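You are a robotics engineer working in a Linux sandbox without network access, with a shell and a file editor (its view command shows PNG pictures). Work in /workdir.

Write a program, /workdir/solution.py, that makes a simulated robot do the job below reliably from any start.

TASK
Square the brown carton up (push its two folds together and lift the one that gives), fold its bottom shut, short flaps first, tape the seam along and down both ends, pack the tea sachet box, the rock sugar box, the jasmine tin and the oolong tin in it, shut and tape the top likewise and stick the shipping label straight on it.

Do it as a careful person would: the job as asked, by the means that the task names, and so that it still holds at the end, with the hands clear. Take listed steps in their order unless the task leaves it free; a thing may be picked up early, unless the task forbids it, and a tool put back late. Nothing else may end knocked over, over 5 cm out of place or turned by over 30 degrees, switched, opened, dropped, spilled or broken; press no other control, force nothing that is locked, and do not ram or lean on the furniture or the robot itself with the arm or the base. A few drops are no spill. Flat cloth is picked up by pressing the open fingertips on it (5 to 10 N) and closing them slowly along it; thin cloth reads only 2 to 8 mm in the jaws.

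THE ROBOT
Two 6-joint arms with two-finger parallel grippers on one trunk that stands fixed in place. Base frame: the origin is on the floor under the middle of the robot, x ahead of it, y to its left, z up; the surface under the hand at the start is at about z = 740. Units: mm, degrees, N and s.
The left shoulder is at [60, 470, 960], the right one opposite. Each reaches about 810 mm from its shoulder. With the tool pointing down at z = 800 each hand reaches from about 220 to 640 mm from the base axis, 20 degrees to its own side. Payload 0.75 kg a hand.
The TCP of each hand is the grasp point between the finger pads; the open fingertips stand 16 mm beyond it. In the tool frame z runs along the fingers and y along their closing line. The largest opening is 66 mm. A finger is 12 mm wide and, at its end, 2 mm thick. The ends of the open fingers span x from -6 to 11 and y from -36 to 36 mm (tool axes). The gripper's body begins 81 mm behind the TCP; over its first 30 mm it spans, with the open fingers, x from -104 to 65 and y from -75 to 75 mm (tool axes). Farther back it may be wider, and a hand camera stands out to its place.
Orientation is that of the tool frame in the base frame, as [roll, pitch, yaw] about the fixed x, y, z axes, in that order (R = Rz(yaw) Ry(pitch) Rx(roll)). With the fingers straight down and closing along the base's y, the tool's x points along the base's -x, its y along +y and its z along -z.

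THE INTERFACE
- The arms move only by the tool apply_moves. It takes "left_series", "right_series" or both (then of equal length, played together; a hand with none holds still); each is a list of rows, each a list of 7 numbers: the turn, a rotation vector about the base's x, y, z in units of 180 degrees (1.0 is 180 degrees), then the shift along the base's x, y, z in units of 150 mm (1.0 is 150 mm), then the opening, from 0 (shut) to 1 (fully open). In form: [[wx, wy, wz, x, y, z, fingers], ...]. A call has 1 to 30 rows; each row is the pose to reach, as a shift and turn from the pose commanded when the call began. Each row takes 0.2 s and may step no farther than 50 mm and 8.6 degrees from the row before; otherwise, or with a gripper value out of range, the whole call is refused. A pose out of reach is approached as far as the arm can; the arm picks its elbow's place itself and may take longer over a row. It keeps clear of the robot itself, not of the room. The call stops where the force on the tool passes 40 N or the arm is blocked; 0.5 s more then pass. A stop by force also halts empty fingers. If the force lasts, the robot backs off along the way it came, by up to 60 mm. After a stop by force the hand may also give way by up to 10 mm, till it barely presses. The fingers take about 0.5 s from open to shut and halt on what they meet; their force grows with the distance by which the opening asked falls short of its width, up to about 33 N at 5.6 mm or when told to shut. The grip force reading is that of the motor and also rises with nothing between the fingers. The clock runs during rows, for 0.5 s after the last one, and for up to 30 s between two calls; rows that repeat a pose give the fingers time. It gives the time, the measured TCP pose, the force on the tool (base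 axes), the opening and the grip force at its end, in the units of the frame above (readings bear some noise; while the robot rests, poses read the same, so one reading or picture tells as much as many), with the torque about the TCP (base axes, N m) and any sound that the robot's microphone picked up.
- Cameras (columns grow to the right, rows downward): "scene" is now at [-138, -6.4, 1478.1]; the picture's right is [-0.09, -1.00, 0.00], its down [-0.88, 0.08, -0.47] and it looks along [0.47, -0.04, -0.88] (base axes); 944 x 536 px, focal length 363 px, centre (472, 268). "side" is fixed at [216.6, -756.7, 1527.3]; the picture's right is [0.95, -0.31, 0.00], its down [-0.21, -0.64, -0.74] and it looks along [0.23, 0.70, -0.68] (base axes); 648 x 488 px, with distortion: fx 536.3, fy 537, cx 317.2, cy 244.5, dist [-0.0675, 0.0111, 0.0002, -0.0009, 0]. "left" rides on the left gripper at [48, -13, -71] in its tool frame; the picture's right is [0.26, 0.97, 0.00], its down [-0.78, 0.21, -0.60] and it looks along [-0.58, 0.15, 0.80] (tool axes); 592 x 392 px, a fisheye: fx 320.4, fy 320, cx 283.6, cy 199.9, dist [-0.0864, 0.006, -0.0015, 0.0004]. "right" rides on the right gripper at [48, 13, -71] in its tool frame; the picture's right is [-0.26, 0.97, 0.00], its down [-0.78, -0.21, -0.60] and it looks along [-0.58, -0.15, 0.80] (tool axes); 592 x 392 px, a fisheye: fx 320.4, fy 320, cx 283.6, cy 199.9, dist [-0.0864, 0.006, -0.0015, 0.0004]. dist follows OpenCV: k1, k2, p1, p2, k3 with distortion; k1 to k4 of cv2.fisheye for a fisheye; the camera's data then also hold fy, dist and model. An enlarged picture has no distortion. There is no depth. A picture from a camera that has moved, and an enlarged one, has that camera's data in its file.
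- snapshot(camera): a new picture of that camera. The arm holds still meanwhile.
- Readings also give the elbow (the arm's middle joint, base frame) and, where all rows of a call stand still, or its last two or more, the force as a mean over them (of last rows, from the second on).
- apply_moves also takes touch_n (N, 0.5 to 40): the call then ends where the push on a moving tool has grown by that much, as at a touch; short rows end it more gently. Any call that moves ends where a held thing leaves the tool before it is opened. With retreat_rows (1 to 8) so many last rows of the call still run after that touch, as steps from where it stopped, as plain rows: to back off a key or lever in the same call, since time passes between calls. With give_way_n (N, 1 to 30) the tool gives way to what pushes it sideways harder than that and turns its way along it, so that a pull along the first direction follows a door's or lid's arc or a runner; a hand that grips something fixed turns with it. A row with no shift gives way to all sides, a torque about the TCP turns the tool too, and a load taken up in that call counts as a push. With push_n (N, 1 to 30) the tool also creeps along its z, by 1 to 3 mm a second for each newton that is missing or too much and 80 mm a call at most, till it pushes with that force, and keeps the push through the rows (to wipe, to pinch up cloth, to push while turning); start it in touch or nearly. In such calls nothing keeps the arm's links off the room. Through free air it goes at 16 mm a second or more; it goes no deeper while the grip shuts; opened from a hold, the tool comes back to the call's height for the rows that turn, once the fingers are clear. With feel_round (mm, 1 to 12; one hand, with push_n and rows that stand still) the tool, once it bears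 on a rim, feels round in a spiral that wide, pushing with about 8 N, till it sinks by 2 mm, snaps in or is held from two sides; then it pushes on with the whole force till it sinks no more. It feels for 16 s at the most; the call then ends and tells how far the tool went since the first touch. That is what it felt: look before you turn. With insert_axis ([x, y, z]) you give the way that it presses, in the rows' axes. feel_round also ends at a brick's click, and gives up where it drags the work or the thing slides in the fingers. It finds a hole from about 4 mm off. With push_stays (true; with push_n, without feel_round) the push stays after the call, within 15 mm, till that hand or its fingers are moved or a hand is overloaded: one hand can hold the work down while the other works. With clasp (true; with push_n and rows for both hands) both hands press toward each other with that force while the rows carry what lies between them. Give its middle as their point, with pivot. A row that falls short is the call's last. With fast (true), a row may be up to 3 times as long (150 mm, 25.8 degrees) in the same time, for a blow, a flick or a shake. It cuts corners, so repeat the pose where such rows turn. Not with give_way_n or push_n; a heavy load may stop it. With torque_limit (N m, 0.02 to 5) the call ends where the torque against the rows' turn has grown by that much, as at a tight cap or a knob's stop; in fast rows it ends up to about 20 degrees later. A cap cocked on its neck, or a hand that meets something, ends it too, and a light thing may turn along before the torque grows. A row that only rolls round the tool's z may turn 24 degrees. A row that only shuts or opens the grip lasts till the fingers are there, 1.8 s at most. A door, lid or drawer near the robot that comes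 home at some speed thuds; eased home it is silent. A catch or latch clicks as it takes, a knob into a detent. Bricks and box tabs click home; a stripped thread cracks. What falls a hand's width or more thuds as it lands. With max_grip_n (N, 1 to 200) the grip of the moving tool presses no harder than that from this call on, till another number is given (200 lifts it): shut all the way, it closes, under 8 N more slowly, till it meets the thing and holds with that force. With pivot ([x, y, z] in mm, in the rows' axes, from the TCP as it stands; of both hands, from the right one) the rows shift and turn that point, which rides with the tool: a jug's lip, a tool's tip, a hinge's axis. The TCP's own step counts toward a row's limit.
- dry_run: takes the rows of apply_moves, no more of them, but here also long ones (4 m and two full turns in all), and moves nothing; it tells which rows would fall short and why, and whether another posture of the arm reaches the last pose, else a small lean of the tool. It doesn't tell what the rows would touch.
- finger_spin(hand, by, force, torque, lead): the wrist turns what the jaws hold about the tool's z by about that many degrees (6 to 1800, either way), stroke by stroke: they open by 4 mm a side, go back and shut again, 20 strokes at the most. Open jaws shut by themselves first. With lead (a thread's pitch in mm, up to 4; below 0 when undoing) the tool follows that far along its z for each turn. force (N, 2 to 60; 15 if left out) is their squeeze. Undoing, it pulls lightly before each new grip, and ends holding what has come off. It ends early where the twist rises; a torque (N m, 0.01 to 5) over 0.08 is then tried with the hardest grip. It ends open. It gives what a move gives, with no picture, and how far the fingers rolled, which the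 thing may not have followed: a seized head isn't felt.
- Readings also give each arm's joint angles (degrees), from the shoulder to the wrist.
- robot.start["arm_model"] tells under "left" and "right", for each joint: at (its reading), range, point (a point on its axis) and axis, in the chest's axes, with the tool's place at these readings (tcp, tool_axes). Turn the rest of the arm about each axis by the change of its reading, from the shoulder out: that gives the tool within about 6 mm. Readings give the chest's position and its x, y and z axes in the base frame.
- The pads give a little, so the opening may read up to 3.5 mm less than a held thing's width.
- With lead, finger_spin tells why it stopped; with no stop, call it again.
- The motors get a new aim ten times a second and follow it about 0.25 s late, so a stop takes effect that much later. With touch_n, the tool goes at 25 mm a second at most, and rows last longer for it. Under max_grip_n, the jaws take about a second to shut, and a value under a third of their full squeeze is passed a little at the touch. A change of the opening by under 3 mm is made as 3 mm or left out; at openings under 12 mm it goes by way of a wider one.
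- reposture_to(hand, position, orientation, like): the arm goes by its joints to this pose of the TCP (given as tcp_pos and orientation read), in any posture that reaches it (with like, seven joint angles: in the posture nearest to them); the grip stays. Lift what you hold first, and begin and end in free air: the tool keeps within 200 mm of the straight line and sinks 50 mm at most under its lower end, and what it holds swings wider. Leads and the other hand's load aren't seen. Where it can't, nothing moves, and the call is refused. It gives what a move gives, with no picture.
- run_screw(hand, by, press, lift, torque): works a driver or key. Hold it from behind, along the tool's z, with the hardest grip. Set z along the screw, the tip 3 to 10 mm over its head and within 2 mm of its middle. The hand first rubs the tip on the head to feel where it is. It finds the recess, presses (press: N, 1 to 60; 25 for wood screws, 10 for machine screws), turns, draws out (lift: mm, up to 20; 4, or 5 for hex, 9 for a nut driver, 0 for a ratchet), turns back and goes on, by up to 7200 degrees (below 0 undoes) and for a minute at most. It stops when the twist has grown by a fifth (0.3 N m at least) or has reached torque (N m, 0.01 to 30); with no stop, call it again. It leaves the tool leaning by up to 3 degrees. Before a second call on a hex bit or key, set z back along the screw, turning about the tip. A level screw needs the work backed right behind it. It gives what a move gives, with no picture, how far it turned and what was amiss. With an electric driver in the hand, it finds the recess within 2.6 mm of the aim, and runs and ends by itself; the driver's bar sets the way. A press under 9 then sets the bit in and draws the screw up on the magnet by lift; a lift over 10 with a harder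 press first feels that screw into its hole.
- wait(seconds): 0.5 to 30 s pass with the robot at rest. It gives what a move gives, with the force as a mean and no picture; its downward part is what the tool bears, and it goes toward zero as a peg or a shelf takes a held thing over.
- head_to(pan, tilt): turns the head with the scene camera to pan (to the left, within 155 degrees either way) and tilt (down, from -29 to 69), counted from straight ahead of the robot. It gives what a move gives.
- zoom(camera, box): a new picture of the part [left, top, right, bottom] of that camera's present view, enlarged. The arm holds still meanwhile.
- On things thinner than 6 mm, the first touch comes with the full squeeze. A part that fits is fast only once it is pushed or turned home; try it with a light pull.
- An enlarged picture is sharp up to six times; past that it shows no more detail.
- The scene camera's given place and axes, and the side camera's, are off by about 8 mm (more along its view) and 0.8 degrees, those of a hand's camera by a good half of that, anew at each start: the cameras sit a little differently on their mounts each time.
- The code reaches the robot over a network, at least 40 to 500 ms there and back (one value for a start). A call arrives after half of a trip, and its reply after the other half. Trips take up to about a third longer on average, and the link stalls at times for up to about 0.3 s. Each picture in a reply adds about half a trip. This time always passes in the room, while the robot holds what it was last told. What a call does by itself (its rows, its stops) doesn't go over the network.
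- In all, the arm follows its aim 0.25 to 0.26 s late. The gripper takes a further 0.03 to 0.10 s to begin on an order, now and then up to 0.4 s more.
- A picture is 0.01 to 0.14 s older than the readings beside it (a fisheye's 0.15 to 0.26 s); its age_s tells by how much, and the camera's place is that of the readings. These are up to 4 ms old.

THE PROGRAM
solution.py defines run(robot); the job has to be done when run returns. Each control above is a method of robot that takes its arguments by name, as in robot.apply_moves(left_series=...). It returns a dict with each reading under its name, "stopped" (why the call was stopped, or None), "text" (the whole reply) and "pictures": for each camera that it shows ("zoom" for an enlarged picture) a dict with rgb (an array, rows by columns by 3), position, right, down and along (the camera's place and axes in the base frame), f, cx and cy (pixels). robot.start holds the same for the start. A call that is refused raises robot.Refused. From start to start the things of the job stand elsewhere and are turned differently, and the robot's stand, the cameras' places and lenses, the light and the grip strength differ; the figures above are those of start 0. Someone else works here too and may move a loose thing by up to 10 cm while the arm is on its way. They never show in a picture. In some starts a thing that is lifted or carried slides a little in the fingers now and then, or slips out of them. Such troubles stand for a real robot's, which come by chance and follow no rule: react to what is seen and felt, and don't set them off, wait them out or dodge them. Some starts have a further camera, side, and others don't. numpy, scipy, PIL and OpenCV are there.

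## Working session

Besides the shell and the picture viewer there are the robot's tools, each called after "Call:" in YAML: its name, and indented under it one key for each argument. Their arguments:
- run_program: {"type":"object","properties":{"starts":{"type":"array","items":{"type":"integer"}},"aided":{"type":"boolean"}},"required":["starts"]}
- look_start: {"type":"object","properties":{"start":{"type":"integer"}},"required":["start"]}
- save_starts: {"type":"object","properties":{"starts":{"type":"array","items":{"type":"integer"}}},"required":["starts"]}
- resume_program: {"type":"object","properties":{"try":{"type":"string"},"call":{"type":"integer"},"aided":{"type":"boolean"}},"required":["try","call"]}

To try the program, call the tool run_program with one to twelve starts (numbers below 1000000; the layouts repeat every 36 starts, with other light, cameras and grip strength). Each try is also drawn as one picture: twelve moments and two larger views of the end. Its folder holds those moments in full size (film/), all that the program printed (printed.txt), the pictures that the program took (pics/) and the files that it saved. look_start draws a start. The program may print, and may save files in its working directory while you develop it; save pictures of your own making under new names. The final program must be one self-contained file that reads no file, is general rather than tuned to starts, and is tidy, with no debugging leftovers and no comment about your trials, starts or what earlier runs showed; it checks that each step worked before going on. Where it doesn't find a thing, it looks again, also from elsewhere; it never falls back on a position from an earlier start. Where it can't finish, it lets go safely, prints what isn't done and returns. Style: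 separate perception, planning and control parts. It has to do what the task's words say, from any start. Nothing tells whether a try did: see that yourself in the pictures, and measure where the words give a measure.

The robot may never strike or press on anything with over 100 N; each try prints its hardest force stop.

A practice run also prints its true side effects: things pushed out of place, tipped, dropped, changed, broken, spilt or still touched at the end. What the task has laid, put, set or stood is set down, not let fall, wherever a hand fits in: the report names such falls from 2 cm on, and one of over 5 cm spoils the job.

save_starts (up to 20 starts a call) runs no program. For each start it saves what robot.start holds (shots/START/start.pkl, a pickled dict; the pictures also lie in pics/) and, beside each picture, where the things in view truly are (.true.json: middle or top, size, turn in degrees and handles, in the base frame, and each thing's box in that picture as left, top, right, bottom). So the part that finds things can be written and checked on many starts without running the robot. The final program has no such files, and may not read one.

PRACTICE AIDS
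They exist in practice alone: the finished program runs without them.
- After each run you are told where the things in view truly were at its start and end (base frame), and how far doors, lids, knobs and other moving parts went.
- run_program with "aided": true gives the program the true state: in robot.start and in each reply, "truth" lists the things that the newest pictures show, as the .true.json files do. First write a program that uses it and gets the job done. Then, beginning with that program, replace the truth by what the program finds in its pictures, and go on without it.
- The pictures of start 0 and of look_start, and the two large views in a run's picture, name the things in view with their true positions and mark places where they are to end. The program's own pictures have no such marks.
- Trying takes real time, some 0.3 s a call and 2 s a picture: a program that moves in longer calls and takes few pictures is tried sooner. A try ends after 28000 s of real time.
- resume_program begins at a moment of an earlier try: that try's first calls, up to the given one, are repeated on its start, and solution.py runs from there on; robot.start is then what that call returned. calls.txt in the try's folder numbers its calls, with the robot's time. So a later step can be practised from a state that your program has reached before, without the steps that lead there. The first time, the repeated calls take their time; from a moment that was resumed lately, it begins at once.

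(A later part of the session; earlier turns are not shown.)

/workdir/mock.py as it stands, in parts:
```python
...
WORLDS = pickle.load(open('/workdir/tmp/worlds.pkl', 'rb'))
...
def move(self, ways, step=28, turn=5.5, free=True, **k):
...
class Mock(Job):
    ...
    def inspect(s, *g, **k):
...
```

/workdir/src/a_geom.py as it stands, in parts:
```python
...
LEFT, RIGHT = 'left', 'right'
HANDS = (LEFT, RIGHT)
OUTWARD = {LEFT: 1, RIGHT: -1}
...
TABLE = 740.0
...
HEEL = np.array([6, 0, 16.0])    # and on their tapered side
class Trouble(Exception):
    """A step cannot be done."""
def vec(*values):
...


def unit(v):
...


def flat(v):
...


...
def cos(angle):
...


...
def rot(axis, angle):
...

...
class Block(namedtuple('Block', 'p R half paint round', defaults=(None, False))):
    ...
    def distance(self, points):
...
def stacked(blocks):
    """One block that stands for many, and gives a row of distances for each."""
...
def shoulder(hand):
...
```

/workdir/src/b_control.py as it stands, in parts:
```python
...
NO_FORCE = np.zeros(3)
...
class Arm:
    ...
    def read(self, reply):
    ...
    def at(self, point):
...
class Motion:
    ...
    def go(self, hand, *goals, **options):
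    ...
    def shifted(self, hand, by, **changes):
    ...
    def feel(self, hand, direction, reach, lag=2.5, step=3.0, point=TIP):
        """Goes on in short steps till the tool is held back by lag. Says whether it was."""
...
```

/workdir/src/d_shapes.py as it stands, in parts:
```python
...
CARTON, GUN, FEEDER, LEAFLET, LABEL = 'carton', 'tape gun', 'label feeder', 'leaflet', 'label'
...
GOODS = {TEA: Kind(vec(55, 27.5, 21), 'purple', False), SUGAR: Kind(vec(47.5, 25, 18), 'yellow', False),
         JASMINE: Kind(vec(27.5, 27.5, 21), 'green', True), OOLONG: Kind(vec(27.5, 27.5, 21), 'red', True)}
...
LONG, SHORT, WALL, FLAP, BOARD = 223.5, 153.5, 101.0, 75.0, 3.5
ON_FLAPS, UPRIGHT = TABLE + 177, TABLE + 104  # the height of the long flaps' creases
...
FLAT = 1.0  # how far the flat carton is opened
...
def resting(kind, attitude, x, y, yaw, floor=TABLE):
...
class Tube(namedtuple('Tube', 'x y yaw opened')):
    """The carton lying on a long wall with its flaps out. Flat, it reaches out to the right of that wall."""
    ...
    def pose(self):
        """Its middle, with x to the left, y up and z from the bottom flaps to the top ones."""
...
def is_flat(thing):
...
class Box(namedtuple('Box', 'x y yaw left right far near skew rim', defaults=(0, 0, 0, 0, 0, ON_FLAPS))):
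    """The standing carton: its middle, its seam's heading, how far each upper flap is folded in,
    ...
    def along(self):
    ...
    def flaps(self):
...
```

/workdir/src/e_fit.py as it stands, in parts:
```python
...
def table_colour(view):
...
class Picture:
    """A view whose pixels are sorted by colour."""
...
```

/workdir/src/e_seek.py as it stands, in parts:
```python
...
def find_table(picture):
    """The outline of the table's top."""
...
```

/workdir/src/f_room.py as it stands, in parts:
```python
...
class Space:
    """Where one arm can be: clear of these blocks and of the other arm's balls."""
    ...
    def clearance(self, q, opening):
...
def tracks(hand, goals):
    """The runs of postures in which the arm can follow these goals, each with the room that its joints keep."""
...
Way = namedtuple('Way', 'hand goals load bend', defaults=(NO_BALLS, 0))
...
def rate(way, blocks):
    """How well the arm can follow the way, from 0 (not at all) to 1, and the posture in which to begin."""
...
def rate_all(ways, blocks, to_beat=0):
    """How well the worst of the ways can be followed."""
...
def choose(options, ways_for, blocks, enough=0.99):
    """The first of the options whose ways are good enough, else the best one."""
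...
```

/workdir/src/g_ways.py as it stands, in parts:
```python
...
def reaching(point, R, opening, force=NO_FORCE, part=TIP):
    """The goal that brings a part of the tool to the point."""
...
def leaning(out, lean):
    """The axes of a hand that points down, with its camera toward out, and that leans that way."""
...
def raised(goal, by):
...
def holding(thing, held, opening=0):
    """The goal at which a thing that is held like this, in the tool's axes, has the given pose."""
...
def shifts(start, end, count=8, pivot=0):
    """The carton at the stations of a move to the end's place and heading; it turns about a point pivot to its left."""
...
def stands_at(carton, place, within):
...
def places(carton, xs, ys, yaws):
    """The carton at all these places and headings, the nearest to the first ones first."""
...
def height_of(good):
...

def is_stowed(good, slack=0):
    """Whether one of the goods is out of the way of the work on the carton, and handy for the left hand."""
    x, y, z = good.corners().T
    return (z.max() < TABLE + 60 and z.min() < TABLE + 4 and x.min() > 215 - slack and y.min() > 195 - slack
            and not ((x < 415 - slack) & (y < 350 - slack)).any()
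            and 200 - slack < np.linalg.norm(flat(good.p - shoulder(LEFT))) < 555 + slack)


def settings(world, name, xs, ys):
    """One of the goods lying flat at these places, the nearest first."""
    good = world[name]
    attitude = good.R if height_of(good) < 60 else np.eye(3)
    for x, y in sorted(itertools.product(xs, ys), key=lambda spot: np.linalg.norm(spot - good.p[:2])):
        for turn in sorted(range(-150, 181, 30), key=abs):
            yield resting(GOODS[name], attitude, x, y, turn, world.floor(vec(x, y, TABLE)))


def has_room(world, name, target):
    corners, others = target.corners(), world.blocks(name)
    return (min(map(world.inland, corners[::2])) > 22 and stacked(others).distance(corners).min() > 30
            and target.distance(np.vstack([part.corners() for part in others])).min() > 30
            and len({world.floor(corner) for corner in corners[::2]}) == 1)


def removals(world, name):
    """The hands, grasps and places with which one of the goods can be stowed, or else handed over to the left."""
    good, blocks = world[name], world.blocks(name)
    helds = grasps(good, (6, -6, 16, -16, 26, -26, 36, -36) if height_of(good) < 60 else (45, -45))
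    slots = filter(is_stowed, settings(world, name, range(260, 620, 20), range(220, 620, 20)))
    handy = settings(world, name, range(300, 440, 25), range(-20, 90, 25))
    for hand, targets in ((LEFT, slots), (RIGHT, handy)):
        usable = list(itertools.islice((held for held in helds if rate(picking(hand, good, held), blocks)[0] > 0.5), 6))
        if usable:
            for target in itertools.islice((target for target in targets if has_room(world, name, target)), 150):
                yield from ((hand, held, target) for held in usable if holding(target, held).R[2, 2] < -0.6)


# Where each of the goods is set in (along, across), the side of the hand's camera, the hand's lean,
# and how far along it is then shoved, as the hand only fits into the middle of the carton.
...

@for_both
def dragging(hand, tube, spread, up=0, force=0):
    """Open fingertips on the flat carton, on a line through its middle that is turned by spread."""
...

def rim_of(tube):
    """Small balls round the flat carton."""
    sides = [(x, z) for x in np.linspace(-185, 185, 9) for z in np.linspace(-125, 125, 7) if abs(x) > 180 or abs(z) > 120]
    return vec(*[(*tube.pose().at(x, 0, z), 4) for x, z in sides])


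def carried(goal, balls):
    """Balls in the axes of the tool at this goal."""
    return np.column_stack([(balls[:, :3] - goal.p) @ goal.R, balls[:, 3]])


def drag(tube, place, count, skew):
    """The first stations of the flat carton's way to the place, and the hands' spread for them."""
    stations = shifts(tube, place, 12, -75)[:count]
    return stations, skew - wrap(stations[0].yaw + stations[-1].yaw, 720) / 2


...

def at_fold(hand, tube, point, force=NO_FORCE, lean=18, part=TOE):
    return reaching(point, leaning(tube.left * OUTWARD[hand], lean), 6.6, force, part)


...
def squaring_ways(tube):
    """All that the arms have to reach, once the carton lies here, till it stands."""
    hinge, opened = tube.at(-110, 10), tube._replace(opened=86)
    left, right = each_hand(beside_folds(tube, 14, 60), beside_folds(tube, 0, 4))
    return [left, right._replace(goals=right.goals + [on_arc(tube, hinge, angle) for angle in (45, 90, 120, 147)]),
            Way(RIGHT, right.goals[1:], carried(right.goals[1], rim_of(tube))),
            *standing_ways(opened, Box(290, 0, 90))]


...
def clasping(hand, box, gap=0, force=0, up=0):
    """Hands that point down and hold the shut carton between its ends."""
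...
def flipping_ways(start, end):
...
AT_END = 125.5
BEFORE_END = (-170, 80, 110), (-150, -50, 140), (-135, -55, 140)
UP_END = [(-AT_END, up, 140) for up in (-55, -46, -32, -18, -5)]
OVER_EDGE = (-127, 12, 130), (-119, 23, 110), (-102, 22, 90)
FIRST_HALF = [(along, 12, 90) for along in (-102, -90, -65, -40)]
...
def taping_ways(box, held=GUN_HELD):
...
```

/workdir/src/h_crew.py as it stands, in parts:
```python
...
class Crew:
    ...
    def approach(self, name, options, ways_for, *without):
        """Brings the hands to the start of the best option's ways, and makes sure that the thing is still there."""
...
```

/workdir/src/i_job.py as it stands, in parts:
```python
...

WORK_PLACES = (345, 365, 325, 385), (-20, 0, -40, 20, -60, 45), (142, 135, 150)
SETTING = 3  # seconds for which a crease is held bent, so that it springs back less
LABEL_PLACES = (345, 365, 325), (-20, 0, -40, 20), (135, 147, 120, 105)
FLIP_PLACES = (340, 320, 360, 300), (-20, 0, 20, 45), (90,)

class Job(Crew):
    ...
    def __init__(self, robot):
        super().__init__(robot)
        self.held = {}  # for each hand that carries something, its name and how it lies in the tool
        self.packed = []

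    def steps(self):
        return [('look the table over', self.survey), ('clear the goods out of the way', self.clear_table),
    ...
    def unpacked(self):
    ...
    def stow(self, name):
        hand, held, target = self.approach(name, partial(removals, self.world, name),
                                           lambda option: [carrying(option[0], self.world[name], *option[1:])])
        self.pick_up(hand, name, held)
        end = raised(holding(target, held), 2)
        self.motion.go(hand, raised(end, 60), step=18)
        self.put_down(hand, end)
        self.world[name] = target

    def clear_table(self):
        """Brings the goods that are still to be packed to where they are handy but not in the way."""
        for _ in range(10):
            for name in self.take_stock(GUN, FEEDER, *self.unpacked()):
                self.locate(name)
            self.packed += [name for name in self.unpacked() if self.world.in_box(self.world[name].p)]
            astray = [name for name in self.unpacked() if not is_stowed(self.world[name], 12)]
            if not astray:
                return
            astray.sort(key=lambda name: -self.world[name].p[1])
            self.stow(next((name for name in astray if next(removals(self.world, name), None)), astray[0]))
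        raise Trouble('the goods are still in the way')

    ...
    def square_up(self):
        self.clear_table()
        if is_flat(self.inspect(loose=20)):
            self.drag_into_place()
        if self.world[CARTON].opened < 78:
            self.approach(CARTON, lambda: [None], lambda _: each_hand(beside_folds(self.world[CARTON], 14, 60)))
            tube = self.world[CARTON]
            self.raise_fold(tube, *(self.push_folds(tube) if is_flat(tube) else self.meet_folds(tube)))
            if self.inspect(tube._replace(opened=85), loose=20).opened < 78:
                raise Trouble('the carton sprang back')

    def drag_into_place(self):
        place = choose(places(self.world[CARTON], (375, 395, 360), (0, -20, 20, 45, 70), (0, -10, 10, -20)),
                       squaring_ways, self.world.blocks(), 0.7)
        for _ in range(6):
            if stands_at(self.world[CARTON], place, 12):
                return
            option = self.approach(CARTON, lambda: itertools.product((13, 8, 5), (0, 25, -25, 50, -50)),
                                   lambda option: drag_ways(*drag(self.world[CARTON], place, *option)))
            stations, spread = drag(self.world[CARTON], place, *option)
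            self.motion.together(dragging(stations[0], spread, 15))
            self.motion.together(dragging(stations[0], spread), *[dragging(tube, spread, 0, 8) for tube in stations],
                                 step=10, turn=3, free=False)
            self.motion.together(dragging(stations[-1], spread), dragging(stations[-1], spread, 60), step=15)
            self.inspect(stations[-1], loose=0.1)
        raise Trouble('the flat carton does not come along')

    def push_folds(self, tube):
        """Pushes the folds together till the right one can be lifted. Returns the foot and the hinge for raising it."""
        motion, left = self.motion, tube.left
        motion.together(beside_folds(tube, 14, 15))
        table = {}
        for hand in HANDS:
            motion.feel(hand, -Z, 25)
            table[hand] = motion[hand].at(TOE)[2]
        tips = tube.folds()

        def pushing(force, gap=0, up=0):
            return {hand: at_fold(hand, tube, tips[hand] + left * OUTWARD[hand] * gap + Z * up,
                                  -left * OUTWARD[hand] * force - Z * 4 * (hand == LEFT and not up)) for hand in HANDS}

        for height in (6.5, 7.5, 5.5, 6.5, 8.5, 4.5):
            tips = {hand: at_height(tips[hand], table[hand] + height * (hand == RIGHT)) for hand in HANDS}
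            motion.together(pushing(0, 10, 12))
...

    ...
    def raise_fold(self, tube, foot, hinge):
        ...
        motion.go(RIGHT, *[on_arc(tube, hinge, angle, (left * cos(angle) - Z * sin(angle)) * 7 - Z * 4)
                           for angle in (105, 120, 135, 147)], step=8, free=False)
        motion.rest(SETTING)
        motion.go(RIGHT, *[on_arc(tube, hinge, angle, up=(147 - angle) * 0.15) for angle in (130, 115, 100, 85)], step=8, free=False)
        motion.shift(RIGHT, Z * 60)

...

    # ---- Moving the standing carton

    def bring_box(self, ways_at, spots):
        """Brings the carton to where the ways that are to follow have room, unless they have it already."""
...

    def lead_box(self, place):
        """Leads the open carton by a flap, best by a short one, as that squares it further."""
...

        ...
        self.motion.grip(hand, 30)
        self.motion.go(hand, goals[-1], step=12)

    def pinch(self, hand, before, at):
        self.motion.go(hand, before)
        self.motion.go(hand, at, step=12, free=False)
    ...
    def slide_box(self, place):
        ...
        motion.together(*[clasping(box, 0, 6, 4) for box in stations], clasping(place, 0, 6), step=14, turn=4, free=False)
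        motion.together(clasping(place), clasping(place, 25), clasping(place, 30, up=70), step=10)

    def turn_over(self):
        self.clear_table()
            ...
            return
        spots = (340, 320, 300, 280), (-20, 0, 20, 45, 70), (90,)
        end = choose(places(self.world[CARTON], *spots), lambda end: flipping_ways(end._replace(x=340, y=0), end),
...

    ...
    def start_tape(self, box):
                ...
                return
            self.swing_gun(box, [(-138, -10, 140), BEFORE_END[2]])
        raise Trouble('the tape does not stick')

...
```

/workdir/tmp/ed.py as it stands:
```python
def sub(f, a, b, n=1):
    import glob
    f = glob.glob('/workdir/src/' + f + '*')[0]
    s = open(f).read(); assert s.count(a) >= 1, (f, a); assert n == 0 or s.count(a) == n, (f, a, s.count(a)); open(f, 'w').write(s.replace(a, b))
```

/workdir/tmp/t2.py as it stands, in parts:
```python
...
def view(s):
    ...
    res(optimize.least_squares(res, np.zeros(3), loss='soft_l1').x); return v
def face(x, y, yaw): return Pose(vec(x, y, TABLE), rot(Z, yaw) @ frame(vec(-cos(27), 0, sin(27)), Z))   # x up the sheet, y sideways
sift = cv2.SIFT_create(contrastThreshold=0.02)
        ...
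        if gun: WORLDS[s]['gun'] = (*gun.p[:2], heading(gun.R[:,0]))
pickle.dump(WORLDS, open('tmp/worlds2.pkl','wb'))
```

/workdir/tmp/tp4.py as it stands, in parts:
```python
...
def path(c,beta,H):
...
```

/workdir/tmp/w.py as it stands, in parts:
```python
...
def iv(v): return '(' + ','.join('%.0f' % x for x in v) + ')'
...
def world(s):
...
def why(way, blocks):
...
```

```bash
cd /workdir && cut -c1-220 runs/090_start11/log.txt | sed -n 1,22p; grep -n -A14 "== 1 " runs/079_start27/log.txt | cut -c1-200; ls exp | tr '\n' ' '; cut -c1-170 runs/024*/log.txt | head -40
```

```text
  [82] see tape gun (420,-392,769) 0.85/1115 n3 err(-6,1,0) y1 t0
  [82] see label fee (542,-251,740) 0.98/1925 n3 err(-7,1) y-0 t0
  [82] see carton (385,95,0,1) 0.70/3410 n3 err(-5,0) y-0.3 
  [82] see tea sache (394,344,761) 0.37/255 n3 err(-5,-1,0) y0 t0
  [82] see rock suga (557,138,758) 0.27/190 n3 err(-8,-1,0) y-1 t0
  [82] see jasmine t (462,462,761) 0.96/245 n3 err(-6,-1,0) y0 t0
  [82] see oolong ti (352,470,761) 0.90/230 n3 err(-5,-1,0) y0 t0
== 0 look the table over done, ck 82, t 0 cpu 27
== 1 clear the goods out of the way done, ck 129, t 0 cpu 6
  [133] see carton (385,95,0,1) 0.71/1810 n1 err(1,-0) y-0.4 
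  [146] see carton (386,96,1,1) 0.67/2775 n3 err(0,-1) y-0.9 
  [156] see carton (377,-1,-1,1) 0.76/1940 n1 err(1,1) y0.0 
  [168] see carton (377,-1,-1,1) 0.61/2375 n3 err(1,1) y0.4 
  [232] TROUBLE the folds do not give @ persist:1964 square_up:2053 push_folds:2101
  [232]  | l p(383,152,766) miss(-2,-1,-1) r1 F(3,-2,-2) w5.5 | r p(372,-247,770) miss(-0,1,-1) r0 F(1,0,2) w5.7
  [246] see carton (372,9,2,1) 0.66/1610 n1 err(2,1) y0.2 
  [258] see carton (373,9,2,1) 0.62/2405 n3 err(1,1) y0.3 
   !! [280] STOP stopped in row 19 (right hand): the force on the tool passed its limit at 40 N (the readings are from after th
  [280] TROUBLE stopped in row 19 (right hand): the force on the tool passed its limit at 40 N (the readings are fro @ persist:1964 square_up:2053 raise_fold:2116
  [280]  | l p(376,199,906) miss(0,0,0) r0 F(1,-1,-0) w7.3 | r p(383,19,845) miss(0,0,0) r0 F(2,1,6) w7.5
  [295] see carton (389,85,1,85) 0.74/1720 n1 err(1,-14) y0.2 BBF:0 BW:90 LB
== 2 square the carton up done, ck 295, t 0 cpu 28
3:== 1 clear the goods out of the way done, ck 110, t 0 cpu 4
4-  [115] see carton (377,35,1,1) 0.82/2040 n1 err(-1,-0) y-0.3 
5-  [128] see carton (375,34,1,1) 0.72/2745 n3 err(1,1) y-0.1 
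6-  [129] drag_into_place | l p(375,56,763) miss(-0,-2,1) r0 F(1,-0,2) w55.4 | r p(378,-136,763) miss(-1,1,1) r0 F(1,-0,1) w55.9
7-  [130] drag_into_place | l p(377,24,750) miss(-1,-5,-1) r1 F(-6,10,20) w55.8 | r p(375,-164,755) miss(-1,-6,-6) r1 F(4,8,11) w55.6
8-  [131] drag_into_place | l p(378,16,809) miss(-2,3,0) r0 F(0,-1,-2) w55.4 | r p(374,-171,806) miss(0,2,3) r0 F(-0,-1,-2) w55.9
9-  [138] see carton (379,4,-0,1) 0.84/2035 n1 err(-2,-1) y-0.7 
10-  [150] see carton (378,4,-1,1) 0.72/2880 n3 err(-1,-1) y-0.5 
11-  [151] push_folds | l p(379,134,756) miss(0,0,-3) r0 F(-0,-2,2) w6.6 | r p(378,-274,757) miss(-2,-1,-1) r0 F(1,0,1) w7.1
12-  [152] push_folds | l p(377,136,747) miss(2,-2,3) r1 F(-3,1,1) w6.6
13-  [153] push_folds | l p(378,136,744) miss(1,-2,3) r1 F(-2,3,1) w6.6
14-  [154] push_folds | l p(379,136,741) miss(1,-2,3) r1 F(-3,2,1) w6.6
15-  [155] push_folds | l p(379,135,741) miss(0,-1,1) r1 F(-7,7,8) w6.1
16-  [156] push_folds | l p(380,135,740) miss(-0,-1,-2) r1 F(-8,8,14) w5.4
17-  [157] push_folds | l p(382,135,741) miss(-2,-1,-6) r0 F(-9,10,18) w8.2
e1.py e10.py e11.py e12.py e13.py e14.py e15.py e16.py e17.py e18.py e19.py e2.py e20.py e21.py e22.py e23.py e24.py e25.py e26.py e27.py e28.py e3.py e4.py e5.py e6.py e7.py e8.py e9.py e9b.py f1.py f10.py f11.py f12.py f13.py f2.py f3.py f4.py f5.py f6.py f7.py f8.py f9.py g1.py h1.py h2.py h3.py h4.py h5.py h6.py h7.py i1.py i2.py i3.py i4.py i5.py j1.py j2.py k1.py lib1.py lib2.py lib3.py m1.py m2.py m3.py m4.py m5.py m6.py m7.py m8.py 7 29 [(5, 6.4, '(-2,8,6)', '(-2,-2,2)'), (9, 5.5, '(-5,10,8)', '(-3,-7,2)'), (15, 5.2, '(-5,17,10)', '(-3,-14,5)'), (19, 5.3, '(-4,21,12)', '(-4,-17,6)'), (25, 5.3, '(-4,
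[18] lift | l p(382,159,761) lag(-5,-31,11) r4 F(-1,26,6) w6 | r p(374,-217,789) lag(1,28,11) r4 F(-2,-22,-1) w6
   W 10.199999999999989 BF:-0 [([379.0, 44.0, 742.0], -91.0, 0)]
6 29 [(2, 5.4, '(-4,2,1)', '(-3,-2,1)'), (8, 3.3, '(-4,8,5)', '(-3,-8,2)'), (15, 1.4, '(-5,16,7)', '(-2,-15,1)'), (20, 1.2, '(-5,21,7)', '(-3,-19,4)'), (27, 0.9, '(-6,28,
[31] lift | l p(373,158,761) lag(-2,-28,10) r4 F(-3,27,9) w6 | r p(375,-220,785) lag(-1,28,10) r4 F(-0,-22,-2) w6
   W 2.0 BF:-0 [([372.0, 43.0, 748.0], -90.0, 3)]
8 29 [(3, 7.1, '(-3,4,2)', '(-3,-2,1)'), (8, 5.3, '(-3,8,6)', '(-3,-7,4)'), (15, 5.2, '(-4,16,8)', '(-2,-14,6)'), (21, 5.2, '(-7,23,11)', '(-3,-19,5)'), (26, 5.3, '(-5,26
[45] lift | l p(368,157,761) lag(-4,-30,11) r4 F(-0,26,5) w6 | r p(365,-219,790) lag(0,28,11) r4 F(-2,-22,-1) w6
   W 10.300000000000011 BF:-0 [([367.0, 42.0, 742.0], -90.0, 0)]
5 29 [(2, 5.1, '(-2,3,1)', '(-4,-2,1)'), (8, 4.1, '(-5,10,8)', '(-4,-7,1)'), (14, 2.4, '(-4,16,7)', '(-2,-12,1)'), (21, 0.9, '(-6,21,10)', '(-4,-22,5)'), (27, 0.9, '(-3,2
[58] lift | l p(362,158,761) lag(-2,-28,9) r3 F(-3,26,8) w6 | r p(362,-220,784) lag(0,26,10) r4 F(-1,-22,-3) w6
   W 2.0 BF:-0 [([360.0, 43.0, 748.0], -90.0, 3)]
7 29 [(2, 7.2, '(-3,2,2)', '(-3,-1,1)'), (9, 5.6, '(-4,9,5)', '(-4,-8,3)'), (15, 5.2, '(-4,14,7)', '(-3,-16,5)'), (21, 5.1, '(-5,21,10)', '(-2,-21,7)'), (27, 5.5, '(-4,27
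[71] lift | l p(357,157,761) lag(-2,-28,9) r4 F(-3,26,10) w6 | r p(355,-220,791) lag(1,25,8) r4 F(-1,-20,-1) w6
   W 10.699999999999989 BF:-0 [([356.0, 42.0, 742.0], -90.0, 0)]
6 29 [(3, 5.4, '(-2,3,1)', '(-2,-3,2)'), (11, 4.9, '(-4,11,5)', '(-2,-11,7)'), (17, 4.9, '(-7,19,10)', '(-5,-16,8)'), (22, 5.3, '(-5,24,9)', '(-3,-21,7)'), (27, 5.4, '(-4
[84] lift | l p(355,156,761) lag(-3,-29,10) r3 F(-2,26,6) w6 | r p(352,-221,789) lag(1,24,9) r4 F(-1,-21,-1) w6
   W 10.199999999999989 BF:-0 [([353.0, 41.0, 742.0], -90.0, 0)]
```

```bash
cd /workdir && cat > tmp/e1.py <<'E'
exec(open('tmp/ed.py').read())
sub('g', '''def has_room(world, name, target):
    corners, others = target.corners(), world.blocks(name)
    return (min(map(world.inland, corners[::2])) > 22 and stacked(others).distance(corners).min() > 30
            and target.distance(np.vstack([part.corners() for part in others])).min() > 30
''', '''def has_room(world, name, target, gap=30):
    corners, others = target.corners(), world.blocks(name)
    return (min(map(world.inland, corners[::2])) > 22 and stacked(others).distance(corners).min() > gap
            and target.distance(np.vstack([part.corners() for part in others])).min() > gap
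''')
sub('g', '''            and 200 - slack < np.linalg.norm(flat(good.p - shoulder(LEFT))) < 555 + slack)''',
 '''            and 200 - slack < left_reach(good) < 555 + slack)''')
sub('g', '''def is_stowed(''', '''def left_reach(good):
    return np.linalg.norm(flat(good.p - shoulder(LEFT)))


def is_stowed(''')
sub('g', '''    handy = settings(world, name, range(300, 440, 25), range(-20, 90, 25))
''', '''    handy = (target for target in settings(world, name, range(275, 440, 25), range(-20, 90, 25)) if left_reach(target) < 545)
''')
sub('g', '''# Where each of the goods is set in''', '''def dragging(hand, points, lean):
    """Fingertips that come down on the first of the points and pass the others; the hand leans toward its shoulder."""
    goals = [reaching(point, leaning(unit(flat(shoulder(hand) - point)), lean), 20, part=HEEL) for point in points]
    return Way(hand, [raised(goals[0], 50), *goals])


def pulls(world, name):
    """The ways in which the left hand can draw one of the goods nearer that lies too far out to be grasped."""
    good = world[name]
    for length, swerve in itertools.product((max(left_reach(good) - 555, 40), 60, 35), (0, 20, -20, 40, -40, 55, -55)):
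        way = rot(Z, swerve) @ unit(flat(shoulder(LEFT) - good.p))
        stations = [good._replace(p=good.p + way * gone) for gone in np.linspace(0, length / cos(swerve), 5)]
        if all(has_room(world, name, station, 12) for station in stations[1:]):
            for lean in (30, 40, 50):
                yield dragging(LEFT, [station.p - way * 11 + Z * height_of(good) / 2 for station in stations], lean)


# Where each of the goods is set in''')
s = open('src/g_ways.py').read()
a, b = s.index('@for_both\ndef dragging(hand, tube'), s.index('def rim_of(')
s = s[:a] + s[b:]
a, b = s.index('def drag(tube, place'), s.index('def at_fold(')
s = s[:a] + '''def drags(tube, place, blocks):
    """Ever shorter parts of the flat carton's way to the place: where it gets to, and the ways of both hands."""
    spots = [vec(x, BOARD, z) for x in (-150, -105, -50, 0, 50, 105, 150) for z in (-100, -50, 0, 50, 100)]
    for count in (13, 9, 6, 4):
        stations = shifts(tube, place, 12, -75)[:count]
        middles, ways = vec(*[station.pose().p for station in stations]), []
        for hand in HANDS:
            paths = [vec(*[station.pose().at(*spot) for station in stations]) for spot in spots]
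            paths = [path for path in paths if ((path - middles)[:, 1] * OUTWARD[hand]).min() > 85]
            paths.sort(key=lambda path: np.linalg.norm(path.mean(axis=0) - vec(360, 120 * OUTWARD[hand] - 40, TABLE)))
            options = (dragging(hand, path, lean) for lean in (22, 35) for path in paths[:8])
            ways += itertools.islice((way for way in options if rate(way, blocks)[0] > 0.6), 1)
        ends = [*np.linspace(0, 1, len(stations))]
        if len(ways) == 2 and all(has_clear_rim(station, blocks) for station in stations[1:]):
            yield stations[-1], ways


''' + s[b:]
s = s.replace("        ends = [*np.linspace(0, 1, len(stations))]\n", "")
s = s.replace(" and all(has_clear_rim(station, blocks) for station in stations[1:]):", " and min(rim_gap(station, blocks) for station in stations) > min(rim_gap(tube, blocks) - 3, 5):")
s = s.replace('''def carried(goal, balls):''', '''def rim_gap(tube, blocks):
    return stacked(blocks).distance(rim_of(tube)[:, :3]).min()


def carried(goal, balls):''')
open('src/g_ways.py', 'w').write(s)

sub('i', '''            self.stow(next((name for name in astray if next(removals(self.world, name), None)), astray[0]))
''', '''            ready = next((name for name in astray if next(removals(self.world, name), None)), None)
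            if ready:
                self.stow(ready)
            else:
                self.pull(min(astray, key=lambda name: left_reach(self.world[name])))
''')
sub('i', '''    def clear_table(self):''', '''    def drag(self, ways):
        """Sets the fingertips on what lies under them, and draws that along."""
        motion, pressed = self.motion, {}
        for hand, (_, first, *others), *_ in ways:
            motion.go(hand, raised(first, 14))
            if not motion.feel(hand, -Z, 24, point=HEEL):
                raise Trouble('there is nothing under the fingers')
            level = (motion[hand].at(HEEL) - first.p - first.R @ HEEL)[2]
            pressed[hand] = [raised(goal, level)._replace(force=-Z * 6) for goal in (first, *others)]
            motion.go(hand, pressed[hand][0], free=False)
        motion.move(pressed, step=10, turn=3, free=False)
        motion.move({hand: [motion.shifted(hand, Z * up, force=NO_FORCE) for up in (0, 50)] for hand in pressed}, step=15)

    def pull(self, name):
        way = self.approach(name, partial(pulls, self.world, name), lambda way: [way])
        self.drag([way])
        self.world[name] = self.world[name]._replace(p=self.world[name].p + way.goals[-1].p - way.goals[1].p)

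    def clear_table(self):''')
sub('i', "for _ in range(10):", "for _ in range(14):")
s = open('src/i_job.py').read()
a, b = s.index('    def drag_into_place('), s.index('    def push_folds(')
s = s[:a] + s[b:]
s = s.replace("            self.drag_into_place()\n", "            self.bring_carton(squaring_ways, SQUARING_PLACES)\n")
s = s.replace("LABEL_PLACES = ", "SQUARING_PLACES = (375, 395, 360), (0, -20, 20, 45, 70), (0, -10, 10, -20)\nLABEL_PLACES = ")
a, b = s.index('    # ---- Moving the standing carton'), s.index('    def lead_box(')
s = s[:a] + '''    # ---- Moving the carton

    def bring_carton(self, ways_at, spots):
        """Brings the carton to where the ways that are to follow have room, unless they have it already."""
        blocks, carton = self.world.blocks(CARTON, *self.packed), self.world[CARTON]
        spots = places(carton, *spots)
        if any(stands_at(carton, spot, 25) for spot in spots) and rate_all(ways_at(carton), blocks) > 0.8:
            return
        place = choose(spots, ways_at, blocks, 0.85)
        room = rate_all(ways_at(place), blocks)
        for share in (0.7, 0.7, 0.6, 0.45, 0.3, 0.15, 0):
            carton = self.world[CARTON]
            if stands_at(carton, place, 45) and rate_all(ways_at(carton), blocks) > share * room:
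                return
            mover = self.drag_flat if is_flat(carton) else self.slide_box if min(carton.flaps[2:]) > 30 else self.lead_box
            self.inspect(mover(place), loose=0.1 if is_flat(carton) else 5)
        raise Trouble('the carton does not come along')

    def drag_flat(self, place):
        end, ways = self.approach(CARTON, lambda: itertools.islice(drags(self.world[CARTON], place, self.world.blocks()), 1),
                                  lambda option: option[1])
        self.drag(ways)
        return end

''' + s[b:]
s = s.replace('bring_box', 'bring_carton')
s = s.replace('''        self.motion.go(hand, goals[-1], step=12)

    def pinch''', '''        self.motion.go(hand, goals[-1], step=12)
        return place

    def pinch''')
s = s.replace('''clasping(place, 30, up=70), step=10)
''', '''clasping(place, 30, up=70), step=10)
        return place
''')
s = s.replace("(105, 120, 135, 147)]", "(105, 120, 133, 142)]").replace("up=(147 - angle) * 0.15", "up=(142 - angle) * 0.15")
open('src/i_job.py', 'w').write(s)
sub('g', "(45, 90, 120, 147)", "(45, 90, 120, 142)")
E
python3 tmp/e1.py; export OMP_NUM_THREADS=1; (python3 mock.py 0,2,4,9,14,6 -l3 > tmp/a.txt 2>&1 & python3 mock.py 15,17,18,21,29,34 -l3; wait; cat tmp/a.txt)
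```

```text
15 ok calls 144 rows 1626 cpu 27 
17 ok calls 124 rows 1436 cpu 21 
18 ok calls 114 rows 1300 cpu 17 
21 ok calls 124 rows 1423 cpu 21 
29 ok calls 115 rows 1311 cpu 18 
34 ok calls 116 rows 1360 cpu 17 
0 ok calls 131 rows 1465 cpu 17 
2 FAIL clear_table: the goods are still in the way @ clear_table:133 calls 242 rows 2385 cpu 53 
4 ok calls 109 rows 1237 cpu 15 
9 ok calls 124 rows 1436 cpu 17 
14 ok calls 138 rows 1559 cpu 18 
6 ok calls 128 rows 1536 cpu 14 
```

```bash
cd /workdir && cat > tmp/e1.py <<'E'
exec(open('tmp/ed.py').read())
s = open('src/g_ways.py').read()
a, b = s.index('def pulls('), s.index('# Where each of the goods is set in')
s = s[:a] + '''def pulling(good, shift, lean):
    spot = good.p - unit(shift) * 11 + Z * height_of(good) / 2
    return dragging(LEFT, np.linspace(spot, spot + shift, 4), lean)


def pulls(world, name):
    """The shifts and leans with which the left hand can draw one of the goods nearer that lies too far out."""
    good = world[name]
    for length, swerve in itertools.product((max(left_reach(good) - 555, 40), 60, 35), (0, 20, -20, 40, -40, 55, -55)):
        shift = rot(Z, swerve) @ unit(flat(shoulder(LEFT) - good.p)) * length / cos(swerve)
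        if all(has_room(world, name, good._replace(p=good.p + shift * share), 12) for share in (0.25, 0.5, 0.75, 1)):
            yield from ((shift, lean) for lean in (30, 40, 50))


''' + s[b:]
open('src/g_ways.py', 'w').write(s)
sub('i', '''        way = self.approach(name, partial(pulls, self.world, name), lambda way: [way])
        self.drag([way])
        self.world[name] = self.world[name]._replace(p=self.world[name].p + way.goals[-1].p - way.goals[1].p)
''', '''        shift, lean = self.approach(name, partial(pulls, self.world, name), lambda pull: [pulling(self.world[name], *pull)])
        self.drag([pulling(self.world[name], shift, lean)])
        self.world[name] = self.world[name]._replace(p=self.world[name].p + shift)
''')
E
python3 tmp/e1.py; export OMP_NUM_THREADS=1; python3 mock.py 2 -l1 -v | head -8; python3 - <<'E'
exec(open('tmp/w.py').read())
s=2; w = world(s); w[CARTON] = Tube(*WORLDS[s]['tube'], FLAT); w.update({k: resting(GOODS[k], np.eye(3), *v) for k, v in WORLDS[s]['goods'].items()}); print(WORLDS[s]['goods'], WORLDS[s]['table'].reshape(-1,2))
E
```

```text
   survey rows 77 cpu 0.5
      put left oolong tin (460,280,763)
      put left jasmine tin (540,240,763)
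      put right tea sachet box (425,80,763)
      put left tea sachet box (580,320,763)
      put right rock sugar box (425,80,760)
      put right rock sugar box (425,80,760)
      put right rock sugar box (425,80,760)
{'tea sachet box': (480.0, 49.0, -122.0), 'rock sugar box': (542.0, -88.0, 2.0), 'jasmine tin': (501.0, 194.0, 99.0), 'oolong tin': (365.0, 197.0, 12.0)} [[ 890.  130.]
 [ 880.  380.]
 [ 860.  400.]
 [ 250.  400.]
 [ 230.  380.]
 [ 220.   70.]
 [ 200. -780.]
 [ 200. -880.]
 [ 220. -900.]
 [ 650. -900.]
 [ 850. -890.]
 [ 870. -870.]
 [ 890. -350.]]
```

```bash
cd /workdir && cat > tmp/t3.py <<'E'
src = open('tmp/t2.py').read(); exec(src[:src.index('def face(')])
for s in range(36):
    v = view(s); P = Picture(v, table_colour(v)); t = find_table(P); old = WORLDS[s]['table']
    def edge(t): return max(y for y in range(200, 800, 5) if cv2.pointPolygonTest(t, (480., float(y)), False) >= 0 or y == 200)
    print(s, edge(t), edge(old), end=' | ')
    if s not in (2,6,7,11,16,18,20,27,30,35):
        e = edge(t); WORLDS[s]['table'] = np.float32([[[200, e]], [[900, e]], [[900, e - 1300]], [[200, e - 1300]]])
pickle.dump(WORLDS, open('tmp/worlds2.pkl','wb'))
E
OMP_NUM_THREADS=1 python3 tmp/t3.py
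```

```text
0 460 450 | 1 505 480 | 2 410 400 | 3 600 600 | 4 560 550 | 5 610 610 | 6 610 600 | 7 200 560 | 8 510 490 | 9 550 545 | 10 505 510 | 11 650 655 | 12 660 680 | 13 510 530 | 14 200 490 | 15 500 520 | 16 560 560 | 17 550 540 | 18 560 555 | 19 555 545 | 20 555 560 | 21 550 550 | 22 655 640 | 23 660 645 | 24 560 560 | 25 605 610 | 26 660 660 | 27 610 600 | 28 560 550 | 29 450 435 | 30 500 500 | 31 550 560 | 32 500 500 | 33 450 480 | 34 200 480 | 35 650 650 | 
```

```bash
cd /workdir && cat > tmp/e1.py <<'E'
exec(open('tmp/ed.py').read())
sub('g', '''def settings(world, name, xs, ys):
    """One of the goods lying flat at these places, the nearest first."""''', '''def settings(world, name, xs, ys, best):
    """One of the goods lying flat at these places, those nearest to the best one first."""''')
sub('g', "np.linalg.norm(spot - good.p[:2])", "np.linalg.norm(vec(*spot) - best)")
sub('g', "range(260, 620, 20), range(220, 620, 20)))", "range(260, 620, 15), range(225, 620, 15), (420, 400)))")
sub('g', '''    handy = (target for target in settings(world, name, range(275, 440, 25), range(-20, 90, 25)) if left_reach(target) < 545)
''', '''    handy = filter(lambda target: left_reach(target) < 545,
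                   settings(world, name, range(275, 440, 25), range(-20, 90, 25), (375, 30)))
''')
sub('g', '''                yield from ((hand, held, target) for held in usable if holding(target, held).R[2, 2] < -0.6)
''', '''                yield from ((hand, held, target) for held in usable if holding(target, held).R[2, 2] < -0.6)
            return
''')
E
python3 tmp/e1.py; export OMP_NUM_THREADS=1; (python3 mock.py 2,29 -l1 -v > tmp/a.txt 2>&1 & python3 mock.py 0,21 -l1 -v; wait; cat tmp/a.txt)
```

```text
   survey rows 77 cpu 0.5
      put left oolong tin (425,390,763)
      put left tea sachet box (500,345,763)
      put left rock sugar box (590,315,760)
      put left jasmine tin (335,390,763)
   clear_table rows 658 cpu 12.5
0 ok calls 65 rows 658 cpu 13 
   survey rows 77 cpu 0.5
      put left oolong tin (425,405,763)
      put left jasmine tin (365,465,763)
      put left rock sugar box (470,330,760)
   clear_table rows 615 cpu 6.4
21 ok calls 58 rows 615 cpu 7 
   survey rows 77 cpu 0.5
      put left oolong tin (455,345,763)
      put left jasmine tin (545,345,763)
      put left tea sachet box (485,255,763)
      put right rock sugar box (325,5,767)
2 FAIL clear_table: there is no room for the arms @ clear_table:132 pull:114 calls 67 rows 725 cpu 21 
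   survey rows 77 cpu 0.3
      put left oolong tin (410,390,763)
      put left rock sugar box (500,360,760)
      put left tea sachet box (560,285,763)
   clear_table rows 510 cpu 5.7
29 ok calls 50 rows 510 cpu 6 
```

```bash
cd /workdir && cat > tmp/e1.py <<'E'
exec(open('tmp/ed.py').read())
sub('g', '''def is_stowed(good, slack=0):
    """Whether one of the goods is out of the way of the work on the carton, and handy for the left hand."""
    x, y, z = good.corners().T
    return (z.max() < TABLE + 60 and z.min() < TABLE + 4 and x.min() > 215 - slack and y.min() > 195 - slack
            and not ((x < 415 - slack) & (y < 350 - slack)).any()
            and 200 - slack < left_reach(good) < 555 + slack)
''', '''def is_stowed(good, crowding, slack=0):
    """Whether one of the goods is handy for the left hand, and no farther than crowding in the way of the work."""
    x, y, z = good.corners().T + vec(crowding, crowding, 0)[:, None] + vec(slack, slack, 0)[:, None]
    return (z.max() < TABLE + 60 and z.min() < TABLE + 4 and y.min() > 195 and not ((x < 415) & (y < 350)).any()
            and x.min() - crowding > 215 and 200 - slack < left_reach(good) < 555 + slack)
''')
sub('g', "def removals(world, name):", "def removals(world, name, crowding):")
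sub('g', "slots = filter(is_stowed, settings(world, name, range(260, 620, 15), range(225, 620, 15), (420, 400)))",
 "slots = filter(lambda target: is_stowed(target, crowding),\n                   settings(world, name, range(260, 620, 15), range(165, 620, 15), (420, 400)))")
sub('i', "partial(removals, self.world, name),", "partial(removals, self.world, name, self.crowding),")
sub('i', "        self.packed = []\n", "        self.packed = []\n        self.crowding = 0  # how far the goods may lie in the way, where the table is small\n")
s = open('src/i_job.py').read()
a, b = s.index("            astray = [name for"), s.index("        raise Trouble('the goods are still in the way')")
s = s[:a] + '''            astray = [name for name in self.unpacked() if not is_stowed(self.world[name], self.crowding, 12)]
            if not astray:
                return
            astray.sort(key=lambda name: -self.world[name].p[1])
            if name := next((name for name in astray if any(removals(self.world, name, self.crowding))), None):
                self.stow(name)
            elif name := next((name for name in astray if any(pulls(self.world, name))), None):
                self.pull(name)
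            else:
                self.crowding = min(self.crowding + 20, 60)
''' + s[b:]
open('src/i_job.py', 'w').write(s)
sub('g', '''    good = world[name]
    for length, swerve in''', '''    good = world[name]
    if left_reach(good) < 555:
        return
    for length, swerve in''')
E
python3 tmp/e1.py; export OMP_NUM_THREADS=1; (python3 mock.py 2 -v > tmp/a.txt 2>&1 & python3 mock.py 3,26,30; wait; cat tmp/a.txt)
```

```text
3 FAIL turn_over: there is no room for the arms @ turn_over:287 calls 222 rows 2473 cpu 28 shut_bottom/arms:-0
26 FAIL square_up: there is no room for the arms @ square_up:142 bring_carton:236 drag_flat:240 calls 19 rows 210 cpu 8 
30 FAIL square_up: there is no room for the arms @ square_up:142 bring_carton:236 drag_flat:240 calls 49 rows 488 cpu 14 
   survey rows 77 cpu 0.6
      put left oolong tin (455,345,763)
      put left jasmine tin (545,345,763)
      put left tea sachet box (485,255,763)
      put right rock sugar box (325,5,767)
      put left rock sugar box (350,345,760)
   clear_table rows 896 cpu 31.3
      carton (375,0,0,1)
      carton (375,0,0,85)
   square_up rows 1406 cpu 7.8
      carton (275,0,90,0,0,0,0,0,917)
   stand_up rows 1707 cpu 2.7
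      carton (345,-20,142,0,0,0,0,0,917)
      carton (345,-20,142,88,88,0,0,0,917)
      carton (345,-20,142,88,88,53,53,0,917)
   shut_bottom rows 2380 cpu 4.3
   tape rows 3260 cpu 6.2
      carton (340,-20,90,90,90,90,90,0,917)
      carton (340,-20,90,0,0,0,0,0,844)
   turn_over rows 3814 cpu 4.2
      carton (335,10,132,0,0,0,0,0,844)
      carton (335,10,132,0,0,-48,-48,0,844)
   splay rows 4246 cpu 2.8
      put left tea sachet box (352,-9,771)
      put left rock sugar box (318,29,768)
      put left jasmine tin (315,-14,771)
      put left oolong tin (355,34,771)
   pack rows 5200 cpu 4.8
      carton (345,-20,142,0,0,-48,-48,0,844)
      carton (345,-20,142,58,58,-48,-48,0,844)
      carton (345,-20,142,88,88,47,47,0,844)
   shut_top rows 6011 cpu 5.3
   tape rows 6849 cpu 6.2
   label rows 7417 cpu 3.3
   park rows 7417 cpu 0.0
2 ok calls 641 rows 7417 cpu 80 shut_bottom/arms:-0 splay/arms:-8 shut_top/arms:-1
```

```bash
cd /workdir && cat > tmp/t1.py <<'E'
exec(open('tmp/w.py').read())
for s in (26, 30):
    w = world(s); tube = w[CARTON] = Tube(*WORLDS[s]['tube'], FLAT); blocks = w.blocks()
    place = choose(places(tube, (375, 395, 360), (0, -20, 20, 45, 70), (0, -10, 10, -20)), squaring_ways, blocks, .85)
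    print(s, iv(tube), iv(place), rate_all(squaring_ways(place), blocks), iv([rim_gap(t, blocks) for t in shifts(tube, place, 12, -75)]), iv(w[FEEDER].p), iv(w[GUN].p))
for s in (3, 26, 30):
  w = world(s); blocks = w.blocks(); print(s, iv(w[FEEDER].p), iv(w[GUN].p), iv(w[LEAFLET].p))
  if s == 3:
    for x, y in ((340,-20),(340,20),(300,20),(340,45),(300,70)):
        b = Box(x, y, 90); print(x, y, [why(way, blocks) for way in flipping_ways(b, b)])
  else:
    for x, y, yaw in ((345,-20,142),(325,20,142),(325,45,135),(325,-60,150),(365,45,150)):
        b = Box(x, y, yaw, rim=UPRIGHT); print(x, y, yaw, [why(way, blocks) for way in taping_ways(b)])
E
OMP_NUM_THREADS=1 python3 tmp/t1.py
```

```text
26 (345,80,25,1) (375,0,0,1) 0.46552375929950607 (29,22,8,1,8,15,22,29,36,44,48,53,51) (585,-196,740) (430,-376,769)
30 (332,-75,-21,1) (360,0,0,1) 0.46552375929950607 (20,20,20,20,20,20,23,29,36,38,28,17,9) (484,-384,740) (474,-561,769)
3 (448,-278,740) (430,-458,769) (731,-39,846)
340 -20 ['l: room 18 gap 51@8/57 blk0', 'r: room 15 gap -19@48/57 blk8']
340 20 ['l: room 15 gap 51@8/57 blk0', 'r: room 18 gap -19@48/57 blk8']
300 20 ['l: room 7 gap 11@8/57 blk0', 'r: room 10 gap -18@48/57 blk8']
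340 45 ['l: room 14 gap 51@8/57 blk0', 'r: room 20 gap -18@48/57 blk8']
300 70 ['l: room 5 gap 11@8/57 blk0', 'r: room 15 gap -3@48/57 blk8']
26 (585,-196,740) (430,-376,769) (749,118,846)
345 -20 142 ['r: room 20 gap -40@11/76 blk7', 'l: room 19 gap 88@6/22 blk0']
325 20 142 ['r: room 14 gap -33@12/76 blk7', 'l: room 21 gap 71@6/22 blk0']
325 45 135 ['r: no track', 'l: room 19 gap 74@6/22 blk0']
325 -60 150 ['r: room 19 gap -42@11/76 blk7', 'l: room 22 gap 70@6/22 blk0']
365 45 150 ['r: room 12 gap -10@11/76 blk7', 'l: room 22 gap 94@6/22 blk0']
30 (484,-384,740) (474,-561,769) (659,-52,842)
345 -20 142 ['r: room 20 gap -74@11/76 blk3', 'l: room 19 gap 88@6/22 blk0']
325 20 142 ['r: room 14 gap -51@11/76 blk3', 'l: room 21 gap 71@6/22 blk0']
325 45 135 ['r: no track', 'l: room 19 gap 74@6/22 blk0']
325 -60 150 ['r: room 19 gap -79@11/76 blk3', 'l: room 22 gap 70@6/22 blk0']
365 45 150 ['r: room 12 gap -87@12/76 blk3', 'l: room 22 gap 94@6/22 blk0']
```

```bash
cd /workdir && cat > tmp/t1.py <<'E'
exec(open('tmp/w.py').read())
import sys
g0 = int(sys.argv[1])
BEFORE_END = (-170, 80, 110), (-150, -50, g0), (-135, -55, g0); UP_END = [(-AT_END, -5, g0)]; OVER_EDGE = (-127, 12, min(g0,130)), (-119, 23, 110), (-102, 22, 90)
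W = {s: world(s).blocks(GUN) for s in (26, 30, 12)}
def both(b):
    way = taping_ways(b)[0]; out = ''
    runs = [(run, room) for run, room in tracks(way.hand, way.goals) if run[0][0][4] < 0 and room > 0]
    if not runs: return '.   '
    run, room = runs[0]; out = '%d' % min(room, 9)
    for s in W:
        sp = Space(RIGHT, W[s], load=way.load); gap = min(sp.clearance(q, 22) for q, g in run[::3]); out += '-' if gap < -4 else '%d' % min(9, (gap + 4) / 1.6)
    return out
for yaw in (115, 125, 135, 142, 150, 160):
    print(g0, yaw, ' | '.join('%d: ' % x + ' '.join(both(Box(x, y, yaw, rim=UPRIGHT)) for y in (-90, -60, -20, 20, 60)) for x in (305, 325, 355, 385)), flush=True)
E
export OMP_NUM_THREADS=1; python3 tmp/t1.py 140 > tmp/a.txt & python3 tmp/t1.py 122; wait; cat tmp/a.txt
```

```text
122 115 305: .    .    .    .    .    | 325: .    .    .    .    .    | 355: 49-9 .    .    .    .    | 385: 49-9 .    .    .    .   
122 125 305: 59-9 7999 .    .    .    | 325: 89-9 9999 .    .    .    | 355: 99-9 99-9 .    .    .    | 385: 98-9 9--9 0--9 .    .   
122 135 305: 9444 9444 9444 3444 .    | 325: 99-9 9--9 9-19 4-59 .    | 355: 9--9 9--9 9--9 5--9 .    | 385: 9--9 9--9 9--9 6--9 .   
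122 142 305: 9--- 9--- 9--- 9--- 4--- | 325: 9--9 9--9 9--9 9--9 5909 | 355: 9--9 9--9 9--9 9--9 67-9 | 385: 9--9 9--9 9--9 9--9 75-9
122 150 305: 9--- 9--- 9--- 9--- 9--- | 325: 9--3 9--3 9--3 92-3 93-3 | 355: 9--9 9--9 9--9 91-9 99-9 | 385: 9--0 9--- 9--9 9--9 99-9
122 160 305: 9--- 9--- 9--- 9--- 9--- | 325: 9--- 9--- 9--- 9--- 9--- | 355: 9--7 9--9 91-9 99-9 99-9 | 385: 9--- 9--8 9--9 99-0 48-4
140 115 305: .    .    .    .    .    | 325: .    .    .    .    .    | 355: 49-9 .    .    .    .    | 385: 49-9 .    .    .    .   
140 125 305: 59-9 79-9 .    .    .    | 325: 89-9 99-9 .    .    .    | 355: 99-9 99-9 .    .    .    | 385: 97-9 9--9 0--9 .    .   
140 135 305: 93-3 93-3 9--3 3--3 .    | 325: 99-9 91-9 9--9 4--9 .    | 355: 9--9 9--9 9--9 5--9 .    | 385: 9--9 9--9 9--9 6--9 .   
140 142 305: 9--- 9--- 9--- 9--- 4--- | 325: 9--6 9--6 9--6 9--6 5--6 | 355: 9--9 9--9 9--9 9--9 6--9 | 385: 9--3 9--- 9--- 9--9 7--9
140 150 305: 9--- 9--- 9--- 9--- 9--- | 325: 9--1 9--1 9--1 9--1 91-1 | 355: 9--2 9--- 9--9 9--9 98-9 | 385: 9--- 9--- 9--- 9--8 72--
140 160 305: 9--- 9--- 9--- 9--- 9--- | 325: 9--- 9--- 9--- 9--- 5--- | 355: 9--- 8--3 6--8 36-- .    | 385: 2--- 1--- .    .    .   
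```

```bash
cd /workdir && cat > tmp/e1.py <<'E'
exec(open('tmp/ed.py').read())
sub('g', "> min(rim_gap(tube, blocks) - 3, 5):", "> min(rim_gap(tube, blocks), 0) - 8:")
sub('i', "WORK_PLACES = (345, 365, 325, 385), (-20, 0, -40, 20, -60, 45), (142, 135, 150)", "WORK_PLACES = (345, 365, 325, 385, 310), (-20, 0, -40, 20, -60, 45, -85), (142, 135, 150, 125)")
sub('i', "FLIP_PLACES = (340, 320, 360, 300), (-20, 0, 20, 45), (90,)", "FLIP_PLACES = (340, 320, 360, 300), (-20, 0, 20, 45), (90, 80, 100)")
sub('i', "spots = (340, 320, 300, 280), (-20, 0, 20, 45, 70), (90,)", "spots = (340, 320, 300, 280), (-20, 0, 20, 45, 70), (90, 78, 66)")
sub('g', '''BEFORE_END = (-170, 80, 110), (-150, -50, 140), (-135, -55, 140)
UP_END = [(-AT_END, up, 140) for up in (-55, -46, -32, -18, -5)]
OVER_EDGE = (-127, 12, 130), (-119, 23, 110), (-102, 22, 90)''', '''BEFORE_END = (-170, 80, 110), (-150, -50, 124), (-135, -55, 124)
UP_END = [(-AT_END, up, 124) for up in (-55, -46, -32, -18, -5)]
OVER_EDGE = (-127, 12, 120), (-119, 23, 108), (-102, 22, 90)''')
sub('i', "[(-138, -10, 140), BEFORE_END[2]]", "[(-138, -10, BEFORE_END[2][2]), BEFORE_END[2]]")
E
python3 tmp/e1.py; cat > tmp/t1.py <<'E'
exec(open('tmp/w.py').read())
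s=30; w = world(s); tube = w[CARTON] = Tube(*WORLDS[s]['tube'], FLAT); blocks = w.blocks(); place = Tube(360,0,0,FLAT)
print([why(way, blocks) for way in squaring_ways(place)])
print([(iv(e), [why(x, blocks) for x in ways]) for e, ways in drags(tube, place, blocks)], WORLDS[s]['goods'])
E
export OMP_NUM_THREADS=1; python3 tmp/t1.py; (python3 mock.py 30 -v > tmp/a.txt 2>&1 & python3 mock.py 3,26; wait; cat tmp/a.txt)
```

```text
['l: room 15 gap 113@3/4 blk0 | room 15 gap 113@3/4 blk0', 'r: room 14 gap 35@3/23 blk7 | room 6 gap 35@3/23 blk7', 'r: room 14 gap 5@0/1 blk3 | room 14 gap 5@0/1 blk3', 'l: room 4 gap 6@10/36 blk0', 'r: room 4 gap 6@10/36 blk0']
[] {'tea sachet box': (244.0, 352.0, 1.0), 'rock sugar box': (391.0, 357.0, 131.0), 'jasmine tin': (380.0, 185.0, -141.0), 'oolong tin': (282.0, 141.0, 137.0)}
3 ok calls 566 rows 6496 cpu 45 shut_bottom/arms:-0 turn_over/feeder:-3 splay/arms:-8 shut_top/arms:-1
26 ok calls 604 rows 7052 cpu 50 shut_bottom/arms:-0 splay/arms:-8 shut_top/arms:-1
   survey rows 77 cpu 0.3
      put left tea sachet box (470,405,763)
      put left jasmine tin (335,450,763)
      put left oolong tin (470,285,763)
   clear_table rows 488 cpu 6.7
30 FAIL square_up: there is no room for the arms @ square_up:142 bring_carton:236 drag_flat:240 calls 49 rows 488 cpu 11 
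```

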